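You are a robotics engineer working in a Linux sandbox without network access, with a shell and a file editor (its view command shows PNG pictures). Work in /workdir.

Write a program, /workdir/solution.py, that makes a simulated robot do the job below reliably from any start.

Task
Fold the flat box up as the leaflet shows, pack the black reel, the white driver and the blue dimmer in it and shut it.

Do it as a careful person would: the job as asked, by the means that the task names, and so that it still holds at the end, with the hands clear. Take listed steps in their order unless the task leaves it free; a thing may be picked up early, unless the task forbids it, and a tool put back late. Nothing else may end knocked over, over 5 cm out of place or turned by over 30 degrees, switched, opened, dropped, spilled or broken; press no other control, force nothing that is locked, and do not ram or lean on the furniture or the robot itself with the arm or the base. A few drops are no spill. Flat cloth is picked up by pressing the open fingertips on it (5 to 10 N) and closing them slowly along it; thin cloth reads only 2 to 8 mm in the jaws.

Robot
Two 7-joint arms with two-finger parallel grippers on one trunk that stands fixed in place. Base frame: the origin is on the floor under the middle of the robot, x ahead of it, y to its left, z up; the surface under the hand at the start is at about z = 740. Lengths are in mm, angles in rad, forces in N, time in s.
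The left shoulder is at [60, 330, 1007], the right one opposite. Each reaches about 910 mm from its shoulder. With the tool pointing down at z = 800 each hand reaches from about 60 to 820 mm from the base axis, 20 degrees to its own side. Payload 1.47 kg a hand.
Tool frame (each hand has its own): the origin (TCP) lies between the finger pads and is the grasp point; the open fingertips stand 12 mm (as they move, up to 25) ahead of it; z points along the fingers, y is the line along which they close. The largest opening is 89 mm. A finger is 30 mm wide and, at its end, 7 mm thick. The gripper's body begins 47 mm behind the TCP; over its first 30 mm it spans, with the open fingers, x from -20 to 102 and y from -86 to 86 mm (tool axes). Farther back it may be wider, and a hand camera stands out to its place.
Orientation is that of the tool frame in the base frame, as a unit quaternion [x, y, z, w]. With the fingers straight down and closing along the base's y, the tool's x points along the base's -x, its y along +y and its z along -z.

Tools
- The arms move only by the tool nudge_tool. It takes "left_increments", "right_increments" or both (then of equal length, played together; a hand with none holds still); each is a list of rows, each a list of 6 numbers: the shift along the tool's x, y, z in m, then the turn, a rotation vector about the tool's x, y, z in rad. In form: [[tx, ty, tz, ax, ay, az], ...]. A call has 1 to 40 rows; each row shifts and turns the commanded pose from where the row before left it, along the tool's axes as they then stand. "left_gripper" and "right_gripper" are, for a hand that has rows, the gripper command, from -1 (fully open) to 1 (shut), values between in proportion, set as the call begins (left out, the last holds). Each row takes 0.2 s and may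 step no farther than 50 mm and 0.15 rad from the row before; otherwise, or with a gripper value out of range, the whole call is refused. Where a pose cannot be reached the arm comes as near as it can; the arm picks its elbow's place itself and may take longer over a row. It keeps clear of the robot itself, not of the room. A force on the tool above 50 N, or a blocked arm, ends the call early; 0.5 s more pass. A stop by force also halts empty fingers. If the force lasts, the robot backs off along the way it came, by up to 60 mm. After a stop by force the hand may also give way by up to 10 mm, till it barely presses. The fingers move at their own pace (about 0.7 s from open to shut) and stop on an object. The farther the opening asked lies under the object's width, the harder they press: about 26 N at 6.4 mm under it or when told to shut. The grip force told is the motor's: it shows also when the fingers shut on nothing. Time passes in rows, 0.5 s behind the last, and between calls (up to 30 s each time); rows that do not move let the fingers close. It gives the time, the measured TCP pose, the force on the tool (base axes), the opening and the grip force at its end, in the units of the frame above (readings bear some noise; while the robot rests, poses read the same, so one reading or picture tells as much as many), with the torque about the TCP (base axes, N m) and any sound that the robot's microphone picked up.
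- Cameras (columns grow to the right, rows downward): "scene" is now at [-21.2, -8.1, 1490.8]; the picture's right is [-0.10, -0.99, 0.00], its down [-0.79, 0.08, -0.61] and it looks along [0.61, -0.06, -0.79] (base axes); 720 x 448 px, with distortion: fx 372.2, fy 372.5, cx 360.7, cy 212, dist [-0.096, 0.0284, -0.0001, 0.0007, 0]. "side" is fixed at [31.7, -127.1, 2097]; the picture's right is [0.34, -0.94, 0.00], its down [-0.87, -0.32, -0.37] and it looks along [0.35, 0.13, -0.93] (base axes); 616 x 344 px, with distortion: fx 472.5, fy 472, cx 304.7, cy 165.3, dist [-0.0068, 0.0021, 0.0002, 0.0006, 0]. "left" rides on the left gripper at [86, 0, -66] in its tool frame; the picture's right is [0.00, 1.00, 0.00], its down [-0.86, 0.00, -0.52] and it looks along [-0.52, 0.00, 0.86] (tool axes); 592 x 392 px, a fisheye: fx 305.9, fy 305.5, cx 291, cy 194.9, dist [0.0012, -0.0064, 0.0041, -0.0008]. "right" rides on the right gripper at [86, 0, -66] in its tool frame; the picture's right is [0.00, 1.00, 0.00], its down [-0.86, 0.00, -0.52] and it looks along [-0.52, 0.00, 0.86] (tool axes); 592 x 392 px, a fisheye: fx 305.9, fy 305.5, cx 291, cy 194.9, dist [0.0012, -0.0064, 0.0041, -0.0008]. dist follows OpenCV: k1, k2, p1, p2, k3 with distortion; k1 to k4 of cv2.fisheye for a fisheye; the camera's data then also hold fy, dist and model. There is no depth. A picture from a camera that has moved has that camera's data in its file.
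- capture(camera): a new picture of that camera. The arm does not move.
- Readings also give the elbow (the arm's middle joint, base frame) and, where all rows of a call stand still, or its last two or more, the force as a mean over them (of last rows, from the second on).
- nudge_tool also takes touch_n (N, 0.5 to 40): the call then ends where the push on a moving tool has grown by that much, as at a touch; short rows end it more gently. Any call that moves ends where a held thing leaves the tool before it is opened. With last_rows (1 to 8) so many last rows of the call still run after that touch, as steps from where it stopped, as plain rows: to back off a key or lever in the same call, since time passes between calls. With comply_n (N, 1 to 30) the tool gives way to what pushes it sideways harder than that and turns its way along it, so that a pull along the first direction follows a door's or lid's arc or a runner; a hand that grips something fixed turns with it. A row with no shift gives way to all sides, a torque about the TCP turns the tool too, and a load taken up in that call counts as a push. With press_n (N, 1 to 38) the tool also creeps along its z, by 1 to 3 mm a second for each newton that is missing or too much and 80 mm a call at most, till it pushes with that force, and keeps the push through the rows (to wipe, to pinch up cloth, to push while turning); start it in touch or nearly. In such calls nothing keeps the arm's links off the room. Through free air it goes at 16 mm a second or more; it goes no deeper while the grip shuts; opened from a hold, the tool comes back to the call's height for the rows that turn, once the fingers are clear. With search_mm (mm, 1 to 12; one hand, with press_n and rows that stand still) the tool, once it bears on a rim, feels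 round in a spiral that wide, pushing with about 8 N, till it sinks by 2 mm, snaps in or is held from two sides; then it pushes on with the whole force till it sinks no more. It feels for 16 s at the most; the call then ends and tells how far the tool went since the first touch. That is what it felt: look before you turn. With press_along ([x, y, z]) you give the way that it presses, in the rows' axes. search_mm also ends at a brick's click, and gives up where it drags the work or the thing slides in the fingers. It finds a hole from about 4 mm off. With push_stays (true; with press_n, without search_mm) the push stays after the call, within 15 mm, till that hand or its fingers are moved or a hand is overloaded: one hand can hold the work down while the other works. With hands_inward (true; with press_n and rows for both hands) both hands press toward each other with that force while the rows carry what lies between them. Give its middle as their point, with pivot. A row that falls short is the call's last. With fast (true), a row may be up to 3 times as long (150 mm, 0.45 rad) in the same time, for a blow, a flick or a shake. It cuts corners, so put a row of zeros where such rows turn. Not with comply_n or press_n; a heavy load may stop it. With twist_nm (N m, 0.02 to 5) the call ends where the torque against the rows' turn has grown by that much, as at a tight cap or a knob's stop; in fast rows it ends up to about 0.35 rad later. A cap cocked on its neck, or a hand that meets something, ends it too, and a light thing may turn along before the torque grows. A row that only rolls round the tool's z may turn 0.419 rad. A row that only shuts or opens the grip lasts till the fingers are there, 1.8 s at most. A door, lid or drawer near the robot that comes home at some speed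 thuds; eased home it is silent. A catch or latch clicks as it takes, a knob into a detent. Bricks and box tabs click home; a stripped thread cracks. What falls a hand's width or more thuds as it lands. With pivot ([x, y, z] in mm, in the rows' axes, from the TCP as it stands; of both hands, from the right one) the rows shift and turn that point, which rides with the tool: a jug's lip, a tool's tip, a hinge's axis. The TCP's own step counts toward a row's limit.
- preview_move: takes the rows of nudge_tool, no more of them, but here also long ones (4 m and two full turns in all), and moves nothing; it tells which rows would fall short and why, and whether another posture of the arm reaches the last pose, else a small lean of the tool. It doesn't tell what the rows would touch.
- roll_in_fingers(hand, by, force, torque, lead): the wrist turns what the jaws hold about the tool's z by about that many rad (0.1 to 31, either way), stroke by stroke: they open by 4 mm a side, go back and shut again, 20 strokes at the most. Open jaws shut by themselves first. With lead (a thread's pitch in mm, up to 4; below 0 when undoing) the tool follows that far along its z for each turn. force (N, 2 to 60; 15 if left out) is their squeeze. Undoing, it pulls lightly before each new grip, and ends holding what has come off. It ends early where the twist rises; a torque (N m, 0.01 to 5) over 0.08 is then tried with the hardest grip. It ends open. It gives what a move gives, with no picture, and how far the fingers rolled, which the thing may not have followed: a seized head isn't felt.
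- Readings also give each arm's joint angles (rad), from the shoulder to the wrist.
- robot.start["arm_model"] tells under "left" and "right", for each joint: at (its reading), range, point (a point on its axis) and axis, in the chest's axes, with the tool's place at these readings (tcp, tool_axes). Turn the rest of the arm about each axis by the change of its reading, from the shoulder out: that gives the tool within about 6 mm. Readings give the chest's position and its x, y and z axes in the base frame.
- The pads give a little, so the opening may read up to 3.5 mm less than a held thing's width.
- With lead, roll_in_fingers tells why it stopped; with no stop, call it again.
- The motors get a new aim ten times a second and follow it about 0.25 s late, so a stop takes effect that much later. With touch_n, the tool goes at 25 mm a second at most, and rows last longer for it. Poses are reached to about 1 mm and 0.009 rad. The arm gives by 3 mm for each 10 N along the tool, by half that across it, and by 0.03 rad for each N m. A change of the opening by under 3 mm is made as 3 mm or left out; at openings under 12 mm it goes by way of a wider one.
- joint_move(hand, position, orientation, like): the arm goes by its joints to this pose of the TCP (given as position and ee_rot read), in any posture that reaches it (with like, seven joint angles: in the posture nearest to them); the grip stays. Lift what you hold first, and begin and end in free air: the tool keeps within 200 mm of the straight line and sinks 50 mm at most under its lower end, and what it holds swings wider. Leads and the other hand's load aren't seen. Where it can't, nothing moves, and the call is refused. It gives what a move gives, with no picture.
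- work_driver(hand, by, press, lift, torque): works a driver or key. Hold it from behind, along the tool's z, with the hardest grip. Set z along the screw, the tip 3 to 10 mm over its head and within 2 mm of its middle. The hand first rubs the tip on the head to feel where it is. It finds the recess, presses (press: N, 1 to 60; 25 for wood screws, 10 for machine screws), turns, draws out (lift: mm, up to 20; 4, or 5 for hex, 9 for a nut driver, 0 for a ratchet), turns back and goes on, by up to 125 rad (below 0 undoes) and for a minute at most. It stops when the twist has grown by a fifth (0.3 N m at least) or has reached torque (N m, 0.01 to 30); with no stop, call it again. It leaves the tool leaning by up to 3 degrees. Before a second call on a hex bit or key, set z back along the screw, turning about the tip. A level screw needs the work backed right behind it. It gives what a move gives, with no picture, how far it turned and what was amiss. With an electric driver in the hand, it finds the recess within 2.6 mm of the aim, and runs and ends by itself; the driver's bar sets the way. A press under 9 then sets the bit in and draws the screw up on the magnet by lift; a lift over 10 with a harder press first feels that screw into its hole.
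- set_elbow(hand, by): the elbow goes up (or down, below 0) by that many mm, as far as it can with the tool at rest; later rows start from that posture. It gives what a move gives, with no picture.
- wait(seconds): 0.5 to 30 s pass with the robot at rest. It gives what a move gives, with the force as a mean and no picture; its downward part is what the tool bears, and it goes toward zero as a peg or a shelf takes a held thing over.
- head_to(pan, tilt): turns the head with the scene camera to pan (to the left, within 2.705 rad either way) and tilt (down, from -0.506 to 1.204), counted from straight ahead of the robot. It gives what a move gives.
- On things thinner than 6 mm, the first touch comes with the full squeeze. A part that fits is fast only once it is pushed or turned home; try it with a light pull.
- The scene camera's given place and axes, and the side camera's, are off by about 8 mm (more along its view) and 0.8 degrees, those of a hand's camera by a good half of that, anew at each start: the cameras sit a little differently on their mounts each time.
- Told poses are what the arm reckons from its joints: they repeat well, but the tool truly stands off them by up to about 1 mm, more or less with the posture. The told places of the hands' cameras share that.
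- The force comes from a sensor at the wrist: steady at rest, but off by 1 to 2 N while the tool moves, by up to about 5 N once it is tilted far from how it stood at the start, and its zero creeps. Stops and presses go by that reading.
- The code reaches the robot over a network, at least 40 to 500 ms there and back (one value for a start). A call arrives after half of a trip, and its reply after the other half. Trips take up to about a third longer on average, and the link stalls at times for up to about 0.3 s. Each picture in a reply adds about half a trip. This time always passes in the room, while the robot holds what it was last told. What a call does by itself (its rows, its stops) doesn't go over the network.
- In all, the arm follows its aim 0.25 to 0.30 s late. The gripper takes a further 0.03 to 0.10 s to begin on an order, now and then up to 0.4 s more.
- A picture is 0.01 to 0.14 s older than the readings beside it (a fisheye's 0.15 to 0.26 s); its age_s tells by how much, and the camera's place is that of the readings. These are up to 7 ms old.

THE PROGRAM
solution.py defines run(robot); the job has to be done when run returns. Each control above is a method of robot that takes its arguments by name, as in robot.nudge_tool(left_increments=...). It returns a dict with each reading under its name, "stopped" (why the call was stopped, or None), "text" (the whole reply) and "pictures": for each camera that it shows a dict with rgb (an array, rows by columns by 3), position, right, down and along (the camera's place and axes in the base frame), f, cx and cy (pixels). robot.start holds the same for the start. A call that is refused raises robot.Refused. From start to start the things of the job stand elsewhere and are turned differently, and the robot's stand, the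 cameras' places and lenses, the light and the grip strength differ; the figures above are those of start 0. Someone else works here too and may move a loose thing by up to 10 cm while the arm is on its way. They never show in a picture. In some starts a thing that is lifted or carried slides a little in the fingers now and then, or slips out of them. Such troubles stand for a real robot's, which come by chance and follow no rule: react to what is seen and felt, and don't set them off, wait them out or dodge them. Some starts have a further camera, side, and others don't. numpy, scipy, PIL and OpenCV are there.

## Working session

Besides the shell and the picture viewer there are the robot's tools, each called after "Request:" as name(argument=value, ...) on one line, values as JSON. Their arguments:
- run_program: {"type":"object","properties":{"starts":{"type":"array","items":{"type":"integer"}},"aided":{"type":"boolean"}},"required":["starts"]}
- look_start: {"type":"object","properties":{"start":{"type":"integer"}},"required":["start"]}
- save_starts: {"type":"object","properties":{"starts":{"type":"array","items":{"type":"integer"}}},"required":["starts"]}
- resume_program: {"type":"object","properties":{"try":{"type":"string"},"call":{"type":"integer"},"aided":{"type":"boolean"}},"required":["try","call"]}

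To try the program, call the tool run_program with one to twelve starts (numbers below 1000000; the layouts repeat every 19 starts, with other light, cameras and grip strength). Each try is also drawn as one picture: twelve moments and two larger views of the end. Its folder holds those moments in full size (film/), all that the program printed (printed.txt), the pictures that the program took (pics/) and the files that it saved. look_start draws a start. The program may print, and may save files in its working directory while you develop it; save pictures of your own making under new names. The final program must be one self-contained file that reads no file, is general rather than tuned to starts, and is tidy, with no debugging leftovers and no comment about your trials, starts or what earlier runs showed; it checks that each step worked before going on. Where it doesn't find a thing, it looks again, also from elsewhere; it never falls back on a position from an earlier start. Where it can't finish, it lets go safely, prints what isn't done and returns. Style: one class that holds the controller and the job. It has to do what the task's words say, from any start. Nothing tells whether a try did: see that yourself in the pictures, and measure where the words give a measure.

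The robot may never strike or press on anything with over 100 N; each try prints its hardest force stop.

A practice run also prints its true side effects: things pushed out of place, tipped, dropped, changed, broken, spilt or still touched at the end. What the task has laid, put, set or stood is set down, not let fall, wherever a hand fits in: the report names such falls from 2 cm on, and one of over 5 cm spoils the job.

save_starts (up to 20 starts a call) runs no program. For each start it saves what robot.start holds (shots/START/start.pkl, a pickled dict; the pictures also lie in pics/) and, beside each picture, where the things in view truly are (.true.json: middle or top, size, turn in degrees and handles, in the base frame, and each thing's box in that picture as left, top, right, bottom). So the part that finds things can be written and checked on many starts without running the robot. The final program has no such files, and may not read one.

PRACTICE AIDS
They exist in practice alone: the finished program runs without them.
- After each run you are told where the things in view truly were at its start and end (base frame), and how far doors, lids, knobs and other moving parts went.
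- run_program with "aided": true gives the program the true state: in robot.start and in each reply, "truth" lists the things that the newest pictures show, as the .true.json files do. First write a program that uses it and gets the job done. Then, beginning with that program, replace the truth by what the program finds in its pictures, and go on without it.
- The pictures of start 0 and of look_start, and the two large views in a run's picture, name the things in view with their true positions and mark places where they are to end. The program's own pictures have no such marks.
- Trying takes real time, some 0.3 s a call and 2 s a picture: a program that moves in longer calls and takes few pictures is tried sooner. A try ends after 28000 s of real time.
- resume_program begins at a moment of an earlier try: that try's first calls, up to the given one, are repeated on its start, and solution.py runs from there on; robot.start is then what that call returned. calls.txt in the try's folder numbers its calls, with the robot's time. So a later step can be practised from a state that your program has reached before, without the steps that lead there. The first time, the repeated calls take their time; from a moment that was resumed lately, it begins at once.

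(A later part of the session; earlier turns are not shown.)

```bash
cd /workdir && cat dev/src/4_job.py
```

```text
    def make_room(self, steps):
        """Slides the box, and moves things aside, until the first step can be done; tells in which way."""
        for tries_left in range(6, -1, -1):
            self.survey()
            margins = [min(self.way_margin(way, self.pose[None], self.loose_items())[0], 20) for way in steps[0].ways]
            if max(margins) >= 0 or not tries_left:
                break
            goal, margin = self.best_place(steps, self.loose_items())
            if margin < 4 and self.loose_items():
                free_goal, free_margin = self.best_place(steps, {})
                if free_margin > margin + 4:
                    self.move_aside(free_goal)
                    continue
            if margin < max(margins) + 2:
                break
            self.slide(goal)
        if max(margins) < -7:
            raise RuntimeError("there is no room for the hands")
        return steps[0].ways[int(np.argmax(margins))]

    @staticmethod
    def hold(hand, point, tilt, force=30):
        return SimpleNamespace(hand=hand, point=(*point, CARD)[:3], tilt=lean(hand, tilt), force=force)

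    @staticmethod
    def reach(hand, spin, opening, *stops):
        """Outer stops (point, tilt) of a working hand's path, beginning with the place where it waits."""
        return SimpleNamespace(hand=hand, spin=spin, opening=opening, stops=stops)

    def take_stand(self, way):
        """Brings the hands over the box, looks at it again and holds it down."""
        if way.holds:
            self.travel({hold.hand: self.frame(180).at((*hold.point[:2], HOVER), tilt=hold.tilt)
                         for hold in way.holds}, 0)
        for reach in way.reaches:
            point, tilt = reach.stops[0]
            self.travel({reach.hand: self.frame(reach.spin).at(point, tip(reach.opening), tilt)}, reach.opening)
        self.track(HANDS)
        if way.holds:
            self.press(way.holds)

    def sliding_ways(self):
        """The flat blank is slid under two fingers; once a wall stands, the box is taken by that."""
        if self.fold["near side"] < 80:
            return [SimpleNamespace(holds=[self.hold("right", (0, -60), 15, 15), self.hold("left", (0, 210), 10, 15)],
                                    reaches=[])]
        stops = [((-81, -30, z), UPRIGHT) for z in (HOVER, 24)]
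        return [SimpleNamespace(holds=[], reaches=[self.reach(hand, 90 * SIDE[hand], 30, *stops)]) for hand in HANDS]

    def slide(self, goal):
        ends = np.array([self.pose, goal])
        way = max(self.sliding_ways(), key=lambda way: self.way_margin(way, ends, self.loose_items()).min())
        self.take_stand(way)
        for reach in way.reaches:
            self.pinch(reach)
        change, centre = goal - self.pose, placed((0, 0, 0), self.pose)
        if way.holds:
            change *= 1 + min(1.0, 7 / norm(change * (1, 1, 1.7)))

        def path(position, rotation):
            return [(centre + (*change[:2] * t, 0) + rz(change[2] * t).apply(position - centre),
                     rz(change[2] * t) * rotation) for t in (0.25, 0.5, 0.75, 1)]

        self.move({part.hand: path(*self.aim[part.hand]) for part in way.holds + way.reaches},
                  step=5, turn=2, touch_n=15)
        for reach in way.reaches:
            self.grip(reach.hand, reach.opening)

    def pinch(self, reach):
        """Takes an upright wall between the jaws."""
        if self.move({reach.hand: [self.frame(reach.spin).at(reach.stops[1][0])]}, touch_n=6):
            raise RuntimeError("the fingers met the top of the wall")
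        if not 0.5 < self.grip(reach.hand, 0) < 14:
            raise RuntimeError("the wall is not in the jaws")

    # ------------------------------------------------------------------ folding

    def lifting_way(self, panel, length, offset, hand, spin, opening, hold, gap=7):
        """A panel is lifted at its free edge, length from its crease and offset along it."""
        outward, crease = np.array(PANELS[panel][1]), PANELS[panel][2]
        origin = outward * crease + np.abs(outward[::-1]) * offset
        outside = origin + outward * (length + gap + 15)
        stops = ((*outside, HOVER), UPRIGHT), ((*outside, 0), UPRIGHT), ((*origin - 15 * outward, 20), UPRIGHT)
        return SimpleNamespace(holds=[hold] if hold else [], reaches=[self.reach(hand, spin, opening, *stops)],
                               panel=panel, length=length, gap=gap, hand=hand, opening=opening,
                               axes=(spin, origin, np.degrees(np.arctan2(*-outward[::-1]))))

    def get_under(self, way):
        """Walks the open fingers under the edge of a flat panel; tells how far off the edge was.

        The panel lies toward -x of the working axes.  One finger lifts the edge a little by
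        friction, the other stays on the table and takes it over from below.
        """
        hand, axes, half = way.hand, self.frame(*way.axes), way.opening / 2 + 2
        first, second = tip(way.opening, 15, half), tip(way.opening, 15, -half)
        askew, x = rz(-4) * rx(-1), -way.length - way.gap
        self.move({hand: [axes.at((x, half, 100), first, askew), axes.at((x, half, 4), first, askew)]}, step=25)
        self.move({hand: [axes.at((x + 1, half, -1.5), first, askew)]}, step=3)
        for _ in range(4):
            if axes.push(hand)[2] < -1.5:
                break
            self.shift(hand, (0, 0, -1.2))
        ground = axes.where(hand, first)[2]

        x = 2 - way.length
        for _ in range(6):
            self.move({hand: [axes.at((x, half, ground + 0.5), first, askew)]}, step=3)
            if axes.push(hand)[0] > 7:
                break
            x += min(0.8 * (8 - axes.push(hand)[0]), 4)
        off = axes.where(hand, first)[0] + way.length
        if abs(off) > 6:
            raise RuntimeError("the fingers missed the edge of the " + way.panel)

        rock = rx(np.degrees(5.3 / (2 * half)))
        self.move({hand: [axes.at((x + 0.5, half, ground + 7.5), first, rz(-4) * rock)]}, step=2, rest=1)
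        self.move({hand: [axes.at((x + 0.5, half, ground + 7.5), first, rock),
                          axes.at((x + 0.5, -half, ground + 2.2), second, rz(6) * rock),
                          axes.at((x + 1, -half, ground + 6.2), second, rz(6))]}, step=2)
        return off

    def swing_up(self, way):
        """Swings a panel upright on the fingers' edges; tells how far off its crease was."""
        hand, axes, length = way.hand, self.frame(*way.axes), way.length
        angle, off = self.fold[way.panel] + (0.77 * self.fold["lid"] if way.panel == "back wall" else 0), 0
        flat = angle < np.degrees(8 / length)
        if flat:
            angle, off = np.degrees(13 / length), self.get_under(way)

        def on_edge(a, away=0):
            radius = length - (6 * (1 - a / 110) if length < 60 else 6 * min(1, a / 1.4 / angle) + a / 15)
            point = (off * (1 if length < 150 else cos(a)) - radius * cos(a) - away, 0,
                     2 + radius * sin(a) - 10 * (a / 90) ** 2)
            return axes.at(point, tip(way.opening, 15, above=5), ry(-min(a - angle + 5, 15)))

        if not flat:
            self.move({hand: [on_edge(angle, length * (1 - cos(angle)) + way.gap + 6)]}, step=20)
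        self.move({hand: [on_edge(a) for a in np.linspace(angle, 90, 8 + int(length / 35))]},
                  step=4 if length < 60 else 6)
        return off

    def crease_upright(self, way, radius, wait):
        """Folds a panel far over and holds it there, so that it springs back to upright."""
        off = self.swing_up(way)
        hand, axes, edge = way.hand, self.frame(*way.axes), tip(way.opening, 15)
        points = [np.array([off - radius * cos(a) - 1.5 * sin(a), 0, 1.5 + radius * sin(a) - 1.5 * cos(a)])
                  for a in np.linspace(90, self.overfold[way.panel], 5)]
        path = [axes.at(point, edge, ry(-6)) for point in points]
        self.move({hand: path}, step=8)
        aim = points[-1]
        for _ in range(6):
            short = points[-1] - axes.where(hand, edge)
            if short[2] > -0.7 or axes.push(hand)[2] < -25:
                break
            aim = aim + 1.3 * short
            self.move({hand: [axes.at(aim, edge, ry(-6))]}, step=4)
        self.call("wait", seconds=wait)
        self.move({hand: path[::-1] + [axes.at((-25, 0, 40), edge), axes.at((-25, 0, HOVER), edge)]}, step=15)
        self.fold[way.panel] = 95.0
        self.fold.update({name: -42.0 for name, panel in PANELS.items() if panel[0] == way.panel})

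    def is_upright(self, panel):
        """Measures a side or a wing; if it sprang back too far, the next try folds it farther."""
        end, kind = panel.split()
        ears = [f"{end} {which} ear" for which in ("front", "back")] if kind == "side" else []
        views = [self.survey(), self.look_down("left", (0, 0 if ears else 190))]
        for name in [panel] + ears:
            self.read_hinges(views[1:], {name: range(0, 110, 3) if name == panel else range(-70, 30, 4)})
        self.fit(views, [panel] + ears)
        if self.fold[panel] > 70:
            self.overfold[panel] = min(self.overfold[panel] + (93 if ears else 89) - self.fold[panel], 170)
        return self.fold[panel] >= 89.5

    @staticmethod
    def ear_stop(ear, angle):
        """Where the shut fingers stand, and how they lean, to push an ear to an angle."""
        signs = np.array([ENDS[ear.split()[0]], PANELS[ear][1][1]])
        behind = np.array([cos(angle), sin(angle)])
        point = (81.5, 83.2) + 40 * np.array([-sin(angle), cos(angle)]) + behind * (1.5 + np.abs(behind) @ (15, 6))
        x, y = behind * signs
        return (*point * signs, 11), Rotation.from_rotvec(np.radians(12) * np.array([-y, x, 0]))

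    def ear_way(self, ear, spin):
        hand = "left" if "back" in ear else "right"
        hold = self.hold("right", (0, -130), 15, 15) if hand == "left" else self.hold("left", (0, 45), 35)
        stops = [self.ear_stop(ear, angle) for angle in (-56, 0, 90, 163)]
        waiting = ((*stops[0][0][:2], HOVER), stops[0][1])
        return SimpleNamespace(holds=[hold], reaches=[self.reach(hand, spin, 0, waiting, *stops)],
                               panel=ear, hand=hand, spin=spin)

    def fold_ear(self, way):
        """Sweeps an ear far inward; after a front ear, nudges its side wall square again."""
        hand, axes = way.hand, self.frame(way.spin)
        stops = [self.ear_stop(way.panel, a) for a in np.linspace(min(self.fold[way.panel] - 12, -56), 163, 13)]
        path = [axes.at(point, tilt=tilt) for point, tilt in stops]
        over = [axes.at((*point[:2], 70), tilt=tilt) for point, tilt in stops]
        self.move({hand: [over[0], path[0]]}, step=20, rest=0)
        self.move({hand: path[1:]}, step=10, rest=17)
        self.move({hand: path[-2:5:-1] + [over[6]]}, step=20, rest=0)
        self.fold[way.panel] = 92.0
        if "front" in way.panel:
            sign = ENDS[way.panel.split()[0]]
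            self.move({hand: [axes.at((sign * x, -60, z), tip(0, -15 * sign))
                              for x, z in ((97, 70), (97, 35), (79.5, 35), (97, 35))]}, step=8)

    def is_ear_in(self, ear):
        """An ear shows in the box's outline while it is out; once in, its cut edge is a dark line on the card."""
        side = PANELS[ear][0]
        views = [self.survey(), self.look_down("left", (0, 130 if "back" in ear else -20), 240)]
        self.read_hinges(views[1:], {ear: range(-68, 93, 8)})
        self.fit(views, [side])
        red = views[1]["colour"][..., 0]
        lines = cv2.GaussianBlur(np.log(cv2.morphologyEx(red, cv2.MORPH_CLOSE, np.ones((9, 9))) / red), (0, 0), 1.5)

        def darkness(angle):
            points = self.rim({**self.fold, ear: angle})[0][self.owner == ear]
            top = points[points[:, 2] > points[:, 2].max() - 4]
            return np.median(sample(lines, self.project(views[1], placed(top, self.pose)), 0))

        if self.fold[ear] > 10:
            self.fold[ear] = max(range(11, 108, 3), key=darkness)
        return self.fold[ear] > 80

    def front_way(self):
        way = self.lifting_way("front wall", 105, 0, "right", -90, 70, self.hold("left", (0, 45), 35))
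        way.later = [self.reach("right", 180, 40, ((0, -199, 36), rx(35)), ((0, -104, 64), rx(55)),
                                ((0, -78, 58), rx(55)), ((0, -68, 20), UPRIGHT))]
        return way

    def roll_front(self, way):
        """Raises the front wall, rolls the inner wall over between the jaws and presses its tabs home."""
        if self.fold["front wall"] < 30:
            self.swing_up(way)
            self.shift("right", rz(self.pose[2]).apply((0, -70, 15)), rest=0)
            self.shift("right", (0, 0, 55), rest=0)
            self.fold["front wall"] = 45.0
        axes = self.frame(180)

        def jaws(y, z, tilt, opening=40):
            return axes.at((0, y, z), tip(opening, y=-opening / 2), rx(tilt))

        lower = 12 if self.fold["wall top"] + self.fold["inner wall"] > 40 else 0
        self.travel({"right": jaws(-215, 130, 35)}, 40)
        self.move({"right": [jaws(-215, 25, 35)]}, rest=0)
        self.move({"right": [jaws(-175, 35 - lower, 40), jaws(-115, 48 - 1.5 * lower, 55)]}, step=10)
        self.move({"right": [jaws(-100, 46 - lower, 55), jaws(-89, 42, 55)]}, step=5)
        self.move({"right": [jaws(-88, 40, 25), jaws(-88, 36, 0)]}, step=5, turn=4.5)
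        for opening, z in ((40, 26), (33, 18), (29, 13), (29, 7), (23, 7.5), (17, 8), (0, 8)):
            self.move({"right": [jaws(-88, z, 0, max(opening, 10))]}, opening, step=3, rest=3)
        for _ in range(6):
            if self.state["right_grip_width"] < 11.5:
                break
            # The tabs drag on the floor: the arm helps the jaws and takes some of the weight off.
            lacking = (0, -12, 3) - axes.push("right")
            self.shift("right", rz(self.pose[2]).apply(np.clip(lacking * (0, 0.7, 0.35), -3, 2)), step=2, rest=4)
        self.move({"right": [jaws(-88, 9, 0, self.state["right_grip_width"])]}, step=2)
        self.fold.update({"front wall": 90.0, "wall top": 85.0, "inner wall": 95.0})
        self.grip("right", 30)
        self.move({"right": [axes.at((0, -80, WALL_HEIGHT + 15))]}, step=15, rest=0)
        self.grip("right", 0)
        self.press([self.hold("right", (0, -80, WALL_HEIGHT + 1), 0, 22)])
        self.call("wait", seconds=5)

    def is_front_locked(self):
        self.park()
        views = [self.picture("scene"), self.look_down("right", (0, -20))]
        if self.clicks < 2:
            self.read_hinges(views, {"front wall": range(0, 91, 6), "wall top": range(0, 86, 17),
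                                     "inner wall": range(0, 96, 19)})
        self.fit(views, ["front wall"])
        return self.clicks >= 2 and self.fold["front wall"] > 84

    def crease_flap(self, way):
        """Creases the flap only to upright: its spring against the inner wall will keep the lid shut."""
        self.swing_up(way)
< truncated lines 276-289 >
..., ((*item.place, 80), UPRIGHT))
                     for item in ITEMS.values()]
        return way

    @staticmethod
    def on_lid(wall, lid, distance):
        """The point on the lid's outer face at a distance from its crease."""
        return np.array([0, 86.5 + 49.3 * cos(wall) + distance * cos(wall + lid) + 1.5 * sin(wall + lid),
                         1.5 + 49.3 * sin(wall) + distance * sin(wall + lid) - 1.5 * cos(wall + lid)])

    def raise_back(self, way):
        """Holds the box by its front wall and swings the back wall up with the lid."""
        self.pinch(way.reaches[1])
        self.swing_up(way)
        axes, edge = self.frame(*way.axes), tip(way.opening, 15)
        self.move({"left": [axes.at((36, 0, 197), edge, ry(-15))]}, step=5)
        self.call("wait", seconds=15)
        self.move({"left": [axes.at((x, 0, z), edge, ry(-15)) for x, z in ((0, 200), (-160, 200), (-170, 250))]}, step=15)
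        self.fold.update({"back wall": 33.0, "lid": 25.0})

    def measure_lid(self):
        self.park()
        views = [self.picture("scene"), self.look_down("right", (0, -40), 330)]
        self.read_hinges(views, {"back wall": range(0, 91, 6), "lid": range(0, 97, 6)})
        self.fit(views, ["back wall", "lid"])
        return views

    def is_back_up(self):
        self.measure_lid()
        return self.fold["back wall"] + self.fold["lid"] > 40

    # ------------------------------------------------------------------ packing

    def in_box(self, pose):
        return rz(-self.pose[2]).apply((*pose[:2] - self.pose[:2], 0))[:2]

    def loose_items(self):
        return {name: pose for name, pose in self.items.items() if np.abs(self.in_box(pose)).max() > 80}

    def look_for(self, name):
        """Finds a thing with the head camera or, failing that, with the right hand's."""
        self.survey()
        for point in ((0, -20), (0, -260), (130, -260), (-60, -420), (120, -420)):
            if name in self.items:
                break
            found = self.find_item(self.look_down("right", point, 330), name, placed((*point, 0), self.pose), 250, 2)
            if found is not None:
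                self.items[name] = found
        if name not in self.items:
            raise RuntimeError(f"the {name} is not to be seen")
        return self.items[name]

    def choose_grasp(self, name):
        """The spin on the thing and the tilt with which the right hand has the most room."""
        pose, opening = self.items[name], ITEMS[name].size[1] + 18
        others = {other: place for other, place in self.items.items() if other != name}
        centres, radii = self.hand_shape(opening)
        walls = placed(self.rim(self.fold)[0], self.pose)

        def merit(grasp):
            spin, tilt = grasp
            position, rotation = self.grasp_pose(name, pose, spin, tilt)
            gap = np.min(norm((position + rotation.apply(centres))[:, None] - walls).min(1) - radii)
            margin = min(self.margin("right", self.grasp_pose(name, (0, 0, 0), spin, tilt, height), opening,
                                     pose[None], others)[0] for height in (5, 80))
            return min(margin, gap, 25) - tilt / 2 - abs(wrap(pose[2] + spin - 180)) / 100

        grasp = max(itertools.product(range(0, 360, 20 if name == "black reel" else 180), (0, 20)), key=merit)
        if merit(grasp) + grasp[1] / 2 < -10:
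            raise RuntimeError(f"the hand cannot get at the {name}")
        return grasp

    def grasp_pose(self, name, pose, spin, tilt, height=0):
        axes = self.frame(spin, turn=spin - 180, box=pose)
        return axes.at((0, 0, 2.5 + 15 * sin(tilt) + height), tip(ITEMS[name].size[1]), ry(-tilt))

    def pick(self, name):
        """Takes a thing in the right hand after a close look; tells the hand's tilt."""
        seen, width = self.look_for(name), ITEMS[name].size[1]
        floor = 0 if name in self.loose_items() else CARD
        spin, tilt = self.choose_grasp(name)
        self.travel({"right": self.grasp_pose(name, seen, spin, tilt, 80)}, WIDEST)
        pose = self.find_item(self.picture("right"), name, seen, 30, 0.8, floor)
        if pose is None or norm(pose[:2] - seen[:2]) > 15 or abs(wrap(2 * (pose[2] - seen[2]))) > 50:
            del self.items[name]
            raise RuntimeError(f"the {name} is no longer where it was")
        pose[2] = seen[2] + wrap(2 * (pose[2] - seen[2])) / 2
        self.move({"right": [self.grasp_pose(name, pose, spin, tilt, 60)]}, width + 18)
        if self.move({"right": [self.grasp_pose(name, pose, spin, tilt, floor)]}, touch_n=7):
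            raise RuntimeError(f"the fingers met something on their way down to the {name}")
        if abs(self.grip("right", width - 7) - width + 1) > 3.5:
            self.grip("right", width + 18)
            raise RuntimeError(f"the {name} is not in the jaws")
        del self.items[name]
        self.taken_from = self.aim["right"]
        return tilt

    def set_down(self, floor):
        """Lowers what the right hand holds until it rests, and opens the jaws."""
        drop = self.tool("right")[0][2] - TABLE - floor - 18
        touched = self.shift("right", (0, 0, -drop), step=3, touch_n=4)
        self.taken_from = None
        self.grip("right", self.state["right_grip_width"] + 13)
        self.rise("right")
        if not touched:
            raise RuntimeError("no floor was felt under the hand")

    def carry(self, name, goal, tilt, height):
        """Carries a thing to above a pose, first drawing back from the leaflet."""
        target = self.grasp_pose(name, goal, 180, tilt, height)
        position, rotation = self.aim["right"]
        self.move({"right": [(np.r_[position[:2], target[0][2]], rotation)]}, step=12)
        corner = np.r_[min(position[0], target[0][0] + 40), min(position[1], target[0][1]), target[0][2]]
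        self.travel({"right": (corner, target[1])}, step=25)
        self.travel({"right": target}, step=25)
        if abs(self.state["right_grip_width"] - ITEMS[name].size[1] + 1) > 3.5:
            raise RuntimeError(f"the {name} slipped out of the jaws")

    def move_aside(self, box):
        """Moves the thing that is nearest to a box pose to a free spot farther off."""
        loose = self.loose_items()
        front = placed((0, -140, 0), box)[:2]
        name = min(loose, key=lambda item: norm(loose[item][:2] - front))
        start = np.r_[loose.pop(name)[:2], TABLE]
        spots = self.cells[self.room[..., 0] > 60][::7]
        reach = norm(spots[:, :2] - self.shoulder["right"][:2])
        spots = spots[(reach > 300) & (reach < 620) & (spots[:, 1] < min(front[1], self.pose[1] - 140) - 260)
                      & (self.gaps(spots[:, None], 0, loose).min(0) > 90)]
        if not len(spots):
            raise RuntimeError(f"there is no free spot for the {name}")
        self.carry(name, (*spots[norm(spots - start).argmin(), :2], 0), self.pick(name), 30)
        self.set_down(0)

    def pack(self, name, _way):
        tilt = self.pick(name)

        def slot():
            return (*placed((*ITEMS[name].place, 0), self.pose)[:2], self.pose[2])

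        self.carry(name, slot(), tilt, WALL_HEIGHT + 16)
        self.track(("scene", "right"))
        self.move({"right": [self.grasp_pose(name, slot(), 180, tilt, WALL_HEIGHT)]}, step=12)
        self.set_down(CARD)

    def is_packed(self, name):
        self.survey()
        found = self.find_item(self.look_down("right", (0, -10)), name, self.pose, 70, 1, CARD)
        if found is None:
            return False
        self.items[name] = found
        length, width, _ = ITEMS[name].size
        axes = np.abs(rz(0 if name == "black reel" else found[2] - self.pose[2]).as_matrix()[:2, :2])
        return np.max(np.abs(self.in_box(found) - (0, 2)) + axes @ (length / 2, width / 2)) < 69

    # ------------------------------------------------------------------ shutting

    def shutting_way(self):
        stops = ((0, 300, 190), rx(-50)), ((0, 260, 75), rx(-50)), ((0, 22, 98), rx(-25)), ((0, 50, 45), rx(-10))
        return SimpleNamespace(holds=[self.hold("right", (0, -81, WALL_HEIGHT), 60, 15)],
                               reaches=[self.reach("left", 180, 0, *stops)],
                               later=[self.reach("right", 180, 0, ((0, -125, 62), rx(60)))])

    def shut(self, _way):
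        """The left hand swings the lid over and presses it home while the right tucks the flap in."""
        box = self.frame(180)

        def pushing(wall, lid, distance):
            return box.at(self.on_lid(wall, lid, distance), tip(y=-4), rx(-np.clip(130 - wall - lid, 25, 50)))

        def astride(lid, back=0):
            """One finger of the open hand backs the back wall, the other bears on the lid."""
            spans = np.array([self.on_lid(90, lid, distance) for distance in np.arange(20, 100, 0.5)]) - (0, 88, 38)
            _, y, z = spans[np.abs(norm(spans) - 81).argmin()]
            return box.at((0, 88 + back, 38), tip(80, y=40), rx(-np.degrees(np.arctan2(z, -y))))

        def tucking(y, z):
            return box.at((0, y, z), tip(y=4.5), rx(50))

        # The fingers slide outward on the lid, so that their friction draws the back wall upright.
        self.move({"left": [pushing(20, 5, 140), pushing(30, 15, 50)]}, step=15, rest=0)
        stops = (50, 30, 52), (70, 30, 60), (90, 28, 70), (90, 42, 75), (90, 55, 80)
        if self.move({"left": [pushing(*stop) for stop in stops]}, step=5, touch_n=20):
            raise RuntimeError("the wings do not enter the box")
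        self.move({"left": [box.at(self.on_lid(90, 55, 80), tip(80, y=-41), rx(-25))]}, 80, step=5)
        self.move({"left": [astride(58, 10), astride(64)]}, step=6)
        self.move({"right": [box.at((0, y, 62), tilt=rx(60)) for y in (-86, -125)] + [tucking(-120, 92)]}, step=10)
        self.move({"left": [astride(71)]}, step=4)
        self.move({"right": [tucking(-88, 83)]}, step=5)
        self.insist({"left": astride(71), "right": tucking(-73, 77)})
        for lid, z in ((76, 67), (81, 63)):
            self.move({hand: [(position + self.aim[hand][0] - self.tool(hand)[0], rotation)]
                       for hand, (position, rotation) in zip(HANDS, (astride(lid), tucking(-73.5, z)))}, step=3)
        self.move({"left": [astride(82)], "right": [tucking(-100, 66)]}, step=4)
        self.move({"left": [astride(91)]}, step=3, turn=1.7)
        self.fold.update({"back wall": 88.0, "lid": 92.0, "flap": 88.0})
        self.shift("left", rz(self.pose[2]).apply((0, 15, 15)), step=4)

    def is_shut(self):
        self.call("wait", seconds=5)
        views = self.measure_lid()
        self.read_hinges(views, {"flap": range(16, 89, 8)})
        return self.fold["back wall"] > 82 and self.fold["back wall"] + self.fold["lid"] > 177 and self.fold["flap"] > 70

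    # ------------------------------------------------------------------ the job

    def steps(self):
        """The job in the leaflet's order: what is done, in which ways it can be, how, and how it is checked."""
        def step(name, ways, act, check):
            return SimpleNamespace(name=name, ways=ways, act=act, check=check)

        yield step("measure the blank", [], self.calibrate, lambda: self.calibrated)
        spins = {"near": (180, 0), "far": (0, 180)}
        for end, sign in ENDS.items():
            panel = end + " side"
            ways = [self.lifting_way(panel, 48.5, 35 * SIDE[hand], hand, spin, 50,
                                     self.hold(OTHER[hand], (-30 * sign, -20 * SIDE[hand]), 30))
                    for spin in spins[end] for hand in HANDS[::-1]]
            yield step("fold up the " + panel, ways, partial(self.crease_upright, radius=35, wait=20),
                       partial(self.is_upright, panel))
        for which, end in itertools.product(("back", "front"), ("far", "near")):
            ear = f"{end} {which} ear"
            yield step("fold in the " + ear, [self.ear_way(ear, spin) for spin in spins[end]], self.fold_ear,
                       partial(self.is_ear_in, ear))
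        yield step("roll the front wall over", [self.front_way()], self.roll_front, self.is_front_locked)
        for end, sign in ENDS.items():
            panel = end + " wing"
            ways = [self.lifting_way(panel, 40.4, 243, "left", spin, 46, self.hold("right", (-30 * sign, 192), 28))
                    for spin in spins[end]]
            yield step("fold up the " + panel, ways, partial(self.crease_upright, radius=29, wait=3),
                       partial(self.is_upright, panel))
        yield step("crease the flap", [self.lifting_way("flap", 40, 0, "left", 270, 50, self.hold("right", (0, 190), 33))],
                   self.crease_flap, self.is_flap_creased)
        yield step("raise the back wall", [self.lid_way()], self.raise_back, self.is_back_up)
        for name in ITEMS:
            yield step("pack the " + name, [], partial(self.pack, name), partial(self.is_packed, name))
        yield step("shut the lid", [self.shutting_way()], self.shut, self.is_shut)

    def attempt(self, steps):
        """Tries the first of the steps once and tells whether it worked."""
        step, way = steps[0], None
        try:
            if step.ways:
                way = self.make_room(steps)
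                self.take_stand(way)
            step.act(way)
        except RuntimeError as trouble:
            print(f"While trying to {step.name}: {trouble}")
        for _ in range(3):
            try:
                self.let_go([hold.hand for hold in way.holds] if way else [])
                return step.check()
            except RuntimeError as trouble:
                print(f"After trying to {step.name}: {trouble}")
        raise RuntimeError("the work cannot be checked")

    def let_go(self, last=()):
        """Puts a carried thing back where it was taken from and parks the hands, those named last."""
        if self.taken_from and self.state["right_grip_force"] > 5:
            self.shift("right", (0, 0, TABLE + WALL_HEIGHT + 40 - self.tool("right")[0][2]), step=12)
            position, rotation = self.taken_from
            self.travel({"right": (np.r_[position[:2], self.aim["right"][0][2]], rotation)}, step=25)
            self.set_down(0)
        self.taken_from = None
        self.park(sorted(HANDS, key=lambda hand: hand in last))

    def run(self):
        todo = list(self.steps())
        try:
            while todo:
                if not any(self.attempt([step for step in todo if step.ways or step is todo[0]]) for _ in range(4)):
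                    raise RuntimeError("it did not work in four tries")
                todo.pop(0)
            self.park()
            print("The box is folded, packed and shut.")
        except RuntimeError as trouble:
            print(f"Stopped: {trouble}. Not done: {', '.join(step.name for step in todo) or 'parking the hands'}.")
            with contextlib.suppress(RuntimeError):
                self.let_go()


def run(robot):
    BoxJob(robot).run()
```

```bash
cd /workdir && sed -n 272,292p dev/src/4_job.py; cat dev/src/0_head.py dev/src/1_init.py
```

```text
    def crease_flap(self, way):
        """Creases the flap only to upright: its spring against the inner wall will keep the lid shut."""
        self.swing_up(way)
        self.shift(way.hand, rz(self.pose[2]).apply((0, 40, 10)), rest=0)
        self.fold["flap"] = 45.0

    def is_flap_creased(self):
        views = [self.survey(), self.look_down("left", (0, 270))]
        self.read_hinges(views[1:], {"flap": range(0, 90, 3)})
        self.fit(views, ["flap"])
        return self.fold["flap"] > 30

    def lid_way(self):
        way = self.lifting_way("back wall", 214, 0, "left", 270, 70, None, gap=42)
        way.reaches[0].stops = (*way.reaches[0].stops[:2], ((0, 100, 190), rx(-15)), ((0, 65, 195), rx(-15)))
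        way.reaches.append(self.reach("right", 180, 30, ((0, -83, HOVER), UPRIGHT), ((0, -83, 12), UPRIGHT)))
        way.later = [self.reach("right", 180, 50, ((*item.place, 8), UPRIGHT), ((*item.place, 80), UPRIGHT))
                     for item in ITEMS.values()]
        return way

"""Fold the flat mailer box, pack the reel, the driver and the dimmer in it and shut it.

Lengths are in mm, angles in degrees, forces in N.  The box frame has its origin on the
table under the middle of the box's floor; y points to the lid, x away from the robot.
"""
import contextlib
import itertools
import re
from functools import partial
from types import SimpleNamespace

import cv2
import numpy as np
from scipy.optimize import least_squares
from scipy.spatial.transform import Rotation

HANDS = ("left", "right")
SIDE = {"left": 1, "right": -1}
OTHER = {"left": "right", "right": "left"}
UPRIGHT = Rotation.identity()
DOWN = Rotation.from_quat([0, 1, 0, 0])
WIDEST = 88.9
UPPER_ARM, FOREARM, WRIST_OFFSET, HAND_LENGTH = 297.7, 351.2, 76.0, 247.0
PARKED = {"left": (390, 470, 1160), "right": (420, -300, 1160)}
PARKED_JOINTS = {"left": [-0.4, -0.34, 0, 1.83, 0, 1.66, -1.97], "right": [0.08, -0.34, 0, 1.83, 0, 1.66, -1.49]}

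TABLE = 740.0
CELL = 4.0
HOVER = 110
CARD = 3.0
WALL_HEIGHT = 52.5

# Length, width and height of each thing, and its place in the box.
ITEMS = {
    "black reel": SimpleNamespace(size=(56, 56, 16), place=(-33, 28)),
    "white driver": SimpleNamespace(size=(80, 34, 18), place=(0, -35)),
    "blue dimmer": SimpleNamespace(size=(52, 34, 19), place=(34, 30)),
}

# Panels of the blank: parent, direction away from the parent, place of the crease, outline.
# Of a panel on the middle line, and of a pair of panels, only the far half is listed.
ENDS = {"near": -1, "far": 1}
MIDDLE_PANELS = {
    "floor": (None, None, 0, [(81.5, -86.5), (81.5, 86.5)]),
    "front wall": ("floor", (0, -1), 86.5, [(81.5, -86.5), (81.5, -135.7)]),
    "wall top": ("front wall", (0, -1), 135.7, [(78.4, -135.7), (78.4, -142.4)]),
    "inner wall": ("wall top", (0, -1), 142.4,
                   [(78.4, -142.4), (75.6, -188.6), (61, -188.6), (60, -191.6), (28, -191.6), (27, -188.6)]),
    "back wall": ("floor", (0, 1), 86.5, [(81.5, 86.5), (81.5, 135.8)]),
    "lid": ("back wall", (0, 1), 135.8, [(77, 135.8), (77, 299)]),
    "flap": ("lid", (0, 1), 299, [(71.8, 299), (60.4, 339)]),
}
PAIRED_PANELS = {
    "side": ("floor", (1, 0), 81.5, [(81.5, -83.2), (130, -83.2), (130, 83.2), (81.5, 83.2)]),
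    "front ear": ("side", (0, -1), 83.2, [(83.2, -83.2), (128, -83.2), (128, -123), (117.7, -142.6), (83.2, -142.6)]),
    "back ear": ("side", (0, 1), 83.2, [(84.7, 83.2), (128, 83.2), (128, 120.5), (118, 139.8), (84.7, 139.8)]),
    "wing": ("lid", (1, 0), 77,
             [(77, 141.5), (87, 146), (97, 154), (106, 166), (117.4, 188), (117.4, 276), (77, 292)]),
}
PANELS = {
    **{name: (parent, way, crease, half + [(-x, y) for x, y in half[::-1]])
       for name, (parent, way, crease, half) in MIDDLE_PANELS.items()},
    **{f"{end} {name}": (f"{end} side" if parent == "side" else parent, (sign * way[0], way[1]), crease,
                         [(sign * x, y) for x, y in outline])
       for end, sign in ENDS.items() for name, (parent, way, crease, outline) in PAIRED_PANELS.items()},
}


def rx(angle):
    return Rotation.from_rotvec([np.radians(angle), 0, 0])


def ry(angle):
    return Rotation.from_rotvec([0, np.radians(angle), 0])


def rz(angle):
    return Rotation.from_rotvec([0, 0, np.radians(angle)])


def sin(angle):
    return np.sin(np.radians(angle))


def cos(angle):
    return np.cos(np.radians(angle))


def wrap(angle):
    return (angle + 180) % 360 - 180


def norm(vectors):
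    return np.linalg.norm(vectors, axis=-1)


def unit(vectors):
    return vectors / norm(vectors)[..., None]


def tip(opening=0, x=0, y=0, above=0):
    """A point at the fingertips, counted from the TCP of a hand that points down."""
    return np.array([x, y, above + 30 - np.sqrt(55 ** 2 - (opening / 2 - 9) ** 2)])


def lean(hand, angle):
    """The tilt that leans a hand toward its own side."""
    return rx(-SIDE[hand] * angle)


def placed(points, pose):
    """Box-frame points in the base frame, for one box pose (x, y, yaw) or an array of them."""
    points, pose = np.asarray(points, float), np.asarray(pose, float)
    x, y, yaw = (pose[..., i, None] if pose.ndim > 1 else pose[i] for i in range(3))
    px, py, pz = np.moveaxis(points, -1, 0)
    return np.stack(np.broadcast_arrays(x + cos(yaw) * px - sin(yaw) * py,
                                        y + sin(yaw) * px + cos(yaw) * py, TABLE + pz), -1)


def along_outline(corners, step):
    """Evenly spaced points on an outline and its directions there."""
    corners = np.array(corners, float)
    points, directions = [], []
    for a, b in zip(corners, np.roll(corners, -1, 0)):
        count = max(1, round(norm(b - a) / step))
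        points += [a + (b - a) * (i + 0.5) / count for i in range(count)]
        directions += [(b - a) / norm(b - a)] * count
    return np.array(points), np.array(directions)


def sample(image, pixels, outside=np.nan):
    """Image values at an array of (column, row) places."""
    flat = np.asarray(pixels, np.float32).reshape(-1, pixels.shape[-2], 2)
    values = np.concatenate([cv2.remap(image, flat[i:i + 30000], None, cv2.INTER_LINEAR, borderValue=[outside] * 4)
                             for i in range(0, len(flat), 30000)])
    return values.reshape(pixels.shape[:-1] + image.shape[2:])


def distance_from(mask):
    """Distance of every map cell from a region, negative inside it."""
    outside, inside = (cv2.distanceTransform(np.uint8(part), cv2.DIST_L2, 5) for part in (mask == 0, mask != 0))
    return np.clip(outside - inside, -250, 250) * np.float32(CELL)


class BoxJob:
    """Controller and job.  A step that goes wrong raises RuntimeError and is tried again."""

    def __init__(self, robot):
        self.robot = robot
        self.state = robot.start
        chest, axes = np.array(self.state["chest position"]), np.array(self.state["chest axes"])
        arms = self.state["arm_model"]
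        self.shoulder = {hand: chest + arms[hand]["point"][0] @ axes for hand in HANDS}
        self.roll_sign = {hand: np.sign(np.dot(arms[hand]["axis"][6], arms[hand]["tool_axes"][2])) for hand in HANDS}
        self.aim = {hand: self.tool(hand) for hand in HANDS}
        self.tare = {hand: np.zeros(3) for hand in HANDS}
        self.taken_from = None
        self.clicks = 0

        self.mount = {camera: np.zeros(6) for camera in ("scene", *HANDS)}
        self.calibrated = False
        self.grey = {camera: np.full(3, 95, np.float32) for camera in self.mount}
        self.cells = np.stack(np.meshgrid(np.arange(100, 1000, CELL), np.arange(-700, 850, CELL), [TABLE],
                                          indexing="ij"), -1)[:, :, 0]
        self.bare_table = self.cells[60:150:3, 60:300:3].reshape(-1, 3)
        self.room = None
        self.overview = None
        self.items = {}

        self.pose = None
        self.fold = dict.fromkeys(PANELS, 0.0)
        self.overfold = {f"{end} {kind}": angle for end in ENDS for kind, angle in (("side", 156), ("wing", 163))}
        self.edges = {name: along_outline(panel[3], 4) for name, panel in PANELS.items()}
        self.owner = np.array([name for name in PANELS for _ in self.edges[name][0]])

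    # ------------------------------------------------------------------ moving

    def call(self, control, **arguments):
        try:
            reply = getattr(self.robot, control)(**arguments)
        except self.robot.Refused as refusal:
            raise RuntimeError(f"{control} was refused: {refusal}") from refusal
        if "left_position" in reply:
            self.state = reply
        self.clicks += sum(line.count("click") for line in reply["text"].splitlines() if line.startswith("heard"))
        return reply

    def tool(self, hand):
        return np.array(self.state[hand + "_position"]), Rotation.from_quat(self.state[hand + "_ee_rot"])

    def force(self, hand):
        return self.state[hand + "_contact_force"] - self.tare[hand]

    def frame(self, spin, origin=(0, 0), turn=0, box=None):
        """Working axes on the box, or on whatever has the pose box, for a hand spun by spin.

        at() gives the tool pose that puts a fingertip point on a point of these axes; where() and
        push() tell in these axes where a hand's fingertip point is and what force the hand exerts.
        """
        box = self.pose if box is None else box
        zero, axes = placed((*origin, 0), box), rz(box[2] + turn)
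        straight = rz(spin - turn) * DOWN

        def at(point, finger=tip(), tilt=UPRIGHT):
            return zero + axes.apply(point - tilt.apply(finger)), axes * tilt * straight

        def where(hand, finger=tip()):
            position, rotation = self.tool(hand)
            return axes.inv().apply(position + (rotation * straight.inv()).apply(finger) - zero)

        return SimpleNamespace(at=at, where=where, push=lambda hand: -axes.inv().apply(self.force(hand)))

    def move(self, paths, opening=None, step=40, turn=7.5, rest=2, **options):
        """Moves the hands in step through their lists of poses; step and turn are per row.

        Tells whether the move ended at a touch that was asked for.
        """
        self.overview = None
        rows, ends = {hand: [] for hand in paths}, []
        for hand in paths:
            if norm(self.force(hand)) < 1.2:
                self.aim[hand] = self.tool(hand)
        for goals in zip(*paths.values()):
            legs = {hand: (goal[0] - self.aim[hand][0], (self.aim[hand][1].inv() * goal[1]).as_rotvec())
                    for hand, goal in zip(paths, goals)}
            count = 1 + int(max(max(norm(shift) / step, np.degrees(norm(swing)) / turn)
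                                for shift, swing in legs.values()))
            for (hand, (shift, swing)), goal in zip(legs.items(), goals):
                axes = self.aim[hand][1] * Rotation.from_rotvec(np.outer(np.arange(count) / count, swing))
                rows[hand] += (np.c_[axes.inv().apply(shift) / 1000, np.tile(swing, (count, 1))] / count).tolist()
                self.aim[hand] = goal
            ends.append(count + (ends[-1] if ends else 0))

        for first in range(0, ends[-1] + rest, 40):
            for hand in paths:
                options[hand + "_increments"] = (rows[hand] + [[0.0] * 6] * rest)[first:first + 40]
                if opening is not None:
                    options[hand + "_gripper"] = float(np.clip(1 - 2 * opening / WIDEST, -1, 1))
            reply = self.call("nudge_tool", **options)
            if reply["stopped"] or "out of reach" in reply["text"]:
                break
        else:
            return False

        before = dict(self.aim)
        self.aim.update({hand: self.tool(hand) for hand in (HANDS if reply["stopped"] else paths)})
        if "held thing left" in reply["text"] and not self.taken_from:
            # Card that slides off both pads stops the call and takes the other hand's push away.
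            for hand in set(HANDS) - set(paths):
                self.move({hand: [before[hand]]})
            row = re.search(r"stopped in row (\d+)", reply["text"])
            leg = min(np.searchsorted(ends, first + (int(row.group(1)) if row else 40)), len(ends) - 1)
            return self.move({hand: path[leg:] for hand, path in paths.items()}, opening, step, turn, rest)
        if "touch_n" in options and reply["stopped"] and "held thing left" not in reply["text"]:
            return True
        raise RuntimeError(reply["stopped"] or "a pose is out of reach")

    def shift(self, hand, by, **options):
        position, rotation = self.aim[hand]
        return self.move({hand: [(position + by, rotation)]}, **options)

    def grip(self, hand, opening):
        self.shift(hand, 0, opening=opening, rest=5)
        return self.state[hand + "_grip_width"]

    def insist(self, goals, limit=20):
        """Brings hands to their goals against the card's spring, pushing no harder than limit."""
        self.move({hand: [goal] for hand, goal in goals.items()}, step=4)
        for _ in range(3):
            short = {hand: goal[0] - self.tool(hand)[0] for hand, goal in goals.items()}
            if max(map(norm, short.values())) < 1 or max(norm(self.force(hand)) for hand in goals) > limit:
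                return
            self.move({hand: [(self.aim[hand][0] + short[hand], goal[1])] for hand, goal in goals.items()}, step=4)

    def travel(self, goals, opening=None, step=40):
        """Goes through free air, rolling each wrist the way round that its last joint allows."""
        paths = {}
        for hand, (position, rotation) in goals.items():
            start, axes = self.aim[hand] = self.tool(hand)
            change = axes.inv() * rotation
            roll = 2 * np.degrees(np.arctan2(*change.as_quat()[2:]))
            swing = (change * rz(-roll)).as_rotvec()
            needed = (self.posture(hand, position, *rotation.as_matrix().T[::2])[2]
                      - self.roll_sign[hand] * np.degrees(self.state[hand + "_joint angles"][6]))
            roll = needed + wrap(roll - needed)
            paths[hand] = [(start + (position - start) * t, axes * Rotation.from_rotvec(swing * t) * rz(roll * t))
                           for t in (0.25, 0.5, 0.75, 1)]
        self.move(paths, opening, step)
        for hand in goals:
            self.tare[hand] = np.array(self.state[hand + "_contact_force"])

    def rise(self, hand):
        """Lets go of the card and lifts a hand clear of the box."""
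        if self.tool(hand)[0][2] > TABLE + HOVER:
            return
        if self.state[hand + "_grip_force"] > 5 and self.state[hand + "_grip_width"] > 0.5:
            self.grip(hand, self.state[hand + "_grip_width"] + 20)
        if norm(self.force(hand)) > 3:
            self.move({hand: [(self.tool(hand)[0] + (0, 0, 1), self.aim[hand][1])]}, step=4, rest=0)
        self.shift(hand, (0, 0, TABLE + HOVER + 30 - self.aim[hand][0][2]), step=25, rest=0)

    def park(self, hands=HANDS):
        """Lifts the hands out of the head camera's view, into a known posture."""
        goals = {hand: (np.array(PARKED[hand], float), rz(90 * SIDE[hand]) * DOWN) for hand in hands
                 if norm(self.tool(hand)[0] - PARKED[hand]) > 10}
        for hand in goals:
            self.rise(hand)
        if goals:
            with contextlib.suppress(RuntimeError):
                self.travel(goals)
        for hand, (position, rotation) in goals.items():
            drift = np.abs(np.subtract(self.state[hand + "_joint angles"], PARKED_JOINTS[hand])).max()
            if drift > 0.5 or norm(self.tool(hand)[0] - position) > 10:
                self.call("joint_move", hand=hand, position=position.tolist(),
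                          orientation=rotation.as_quat().tolist(), like=PARKED_JOINTS[hand])
                self.aim[hand] = self.tool(hand)

    def press(self, holds):
        """Lowers shut fingers on the card until they press straight down with their force."""
        def above(hold, height):
            corner = np.abs(hold.tilt.as_matrix()[2, :2]) @ (15, 4.5)
            return self.frame(180).at(np.add(hold.point, (0, 0, corner + height)), tilt=hold.tilt)

        if self.move({hold.hand: [above(hold, 5)] for hold in holds}, rest=1, touch_n=8):
            raise RuntimeError("something is under the holding finger")
        self.move({hold.hand: [above(hold, -3)] for hold in holds}, step=3)
        for _ in range(6):
            excess = {hold.hand: self.force(hold.hand) - (0, 0, hold.force) for hold in holds}
            if all(abs(force[2]) < 3 and norm(force[:2]) < 2.5 for force in excess.values()):
                return
            self.move({hand: [(self.aim[hand][0] + np.clip(force, -12, 10) * (0.6, 0.6, 0.4), self.aim[hand][1])]
                       for hand, force in excess.items()}, step=3)
        if any(self.force(hold.hand)[2] < hold.force / 2 for hold in holds):
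            raise RuntimeError("the holding finger found no card")
```

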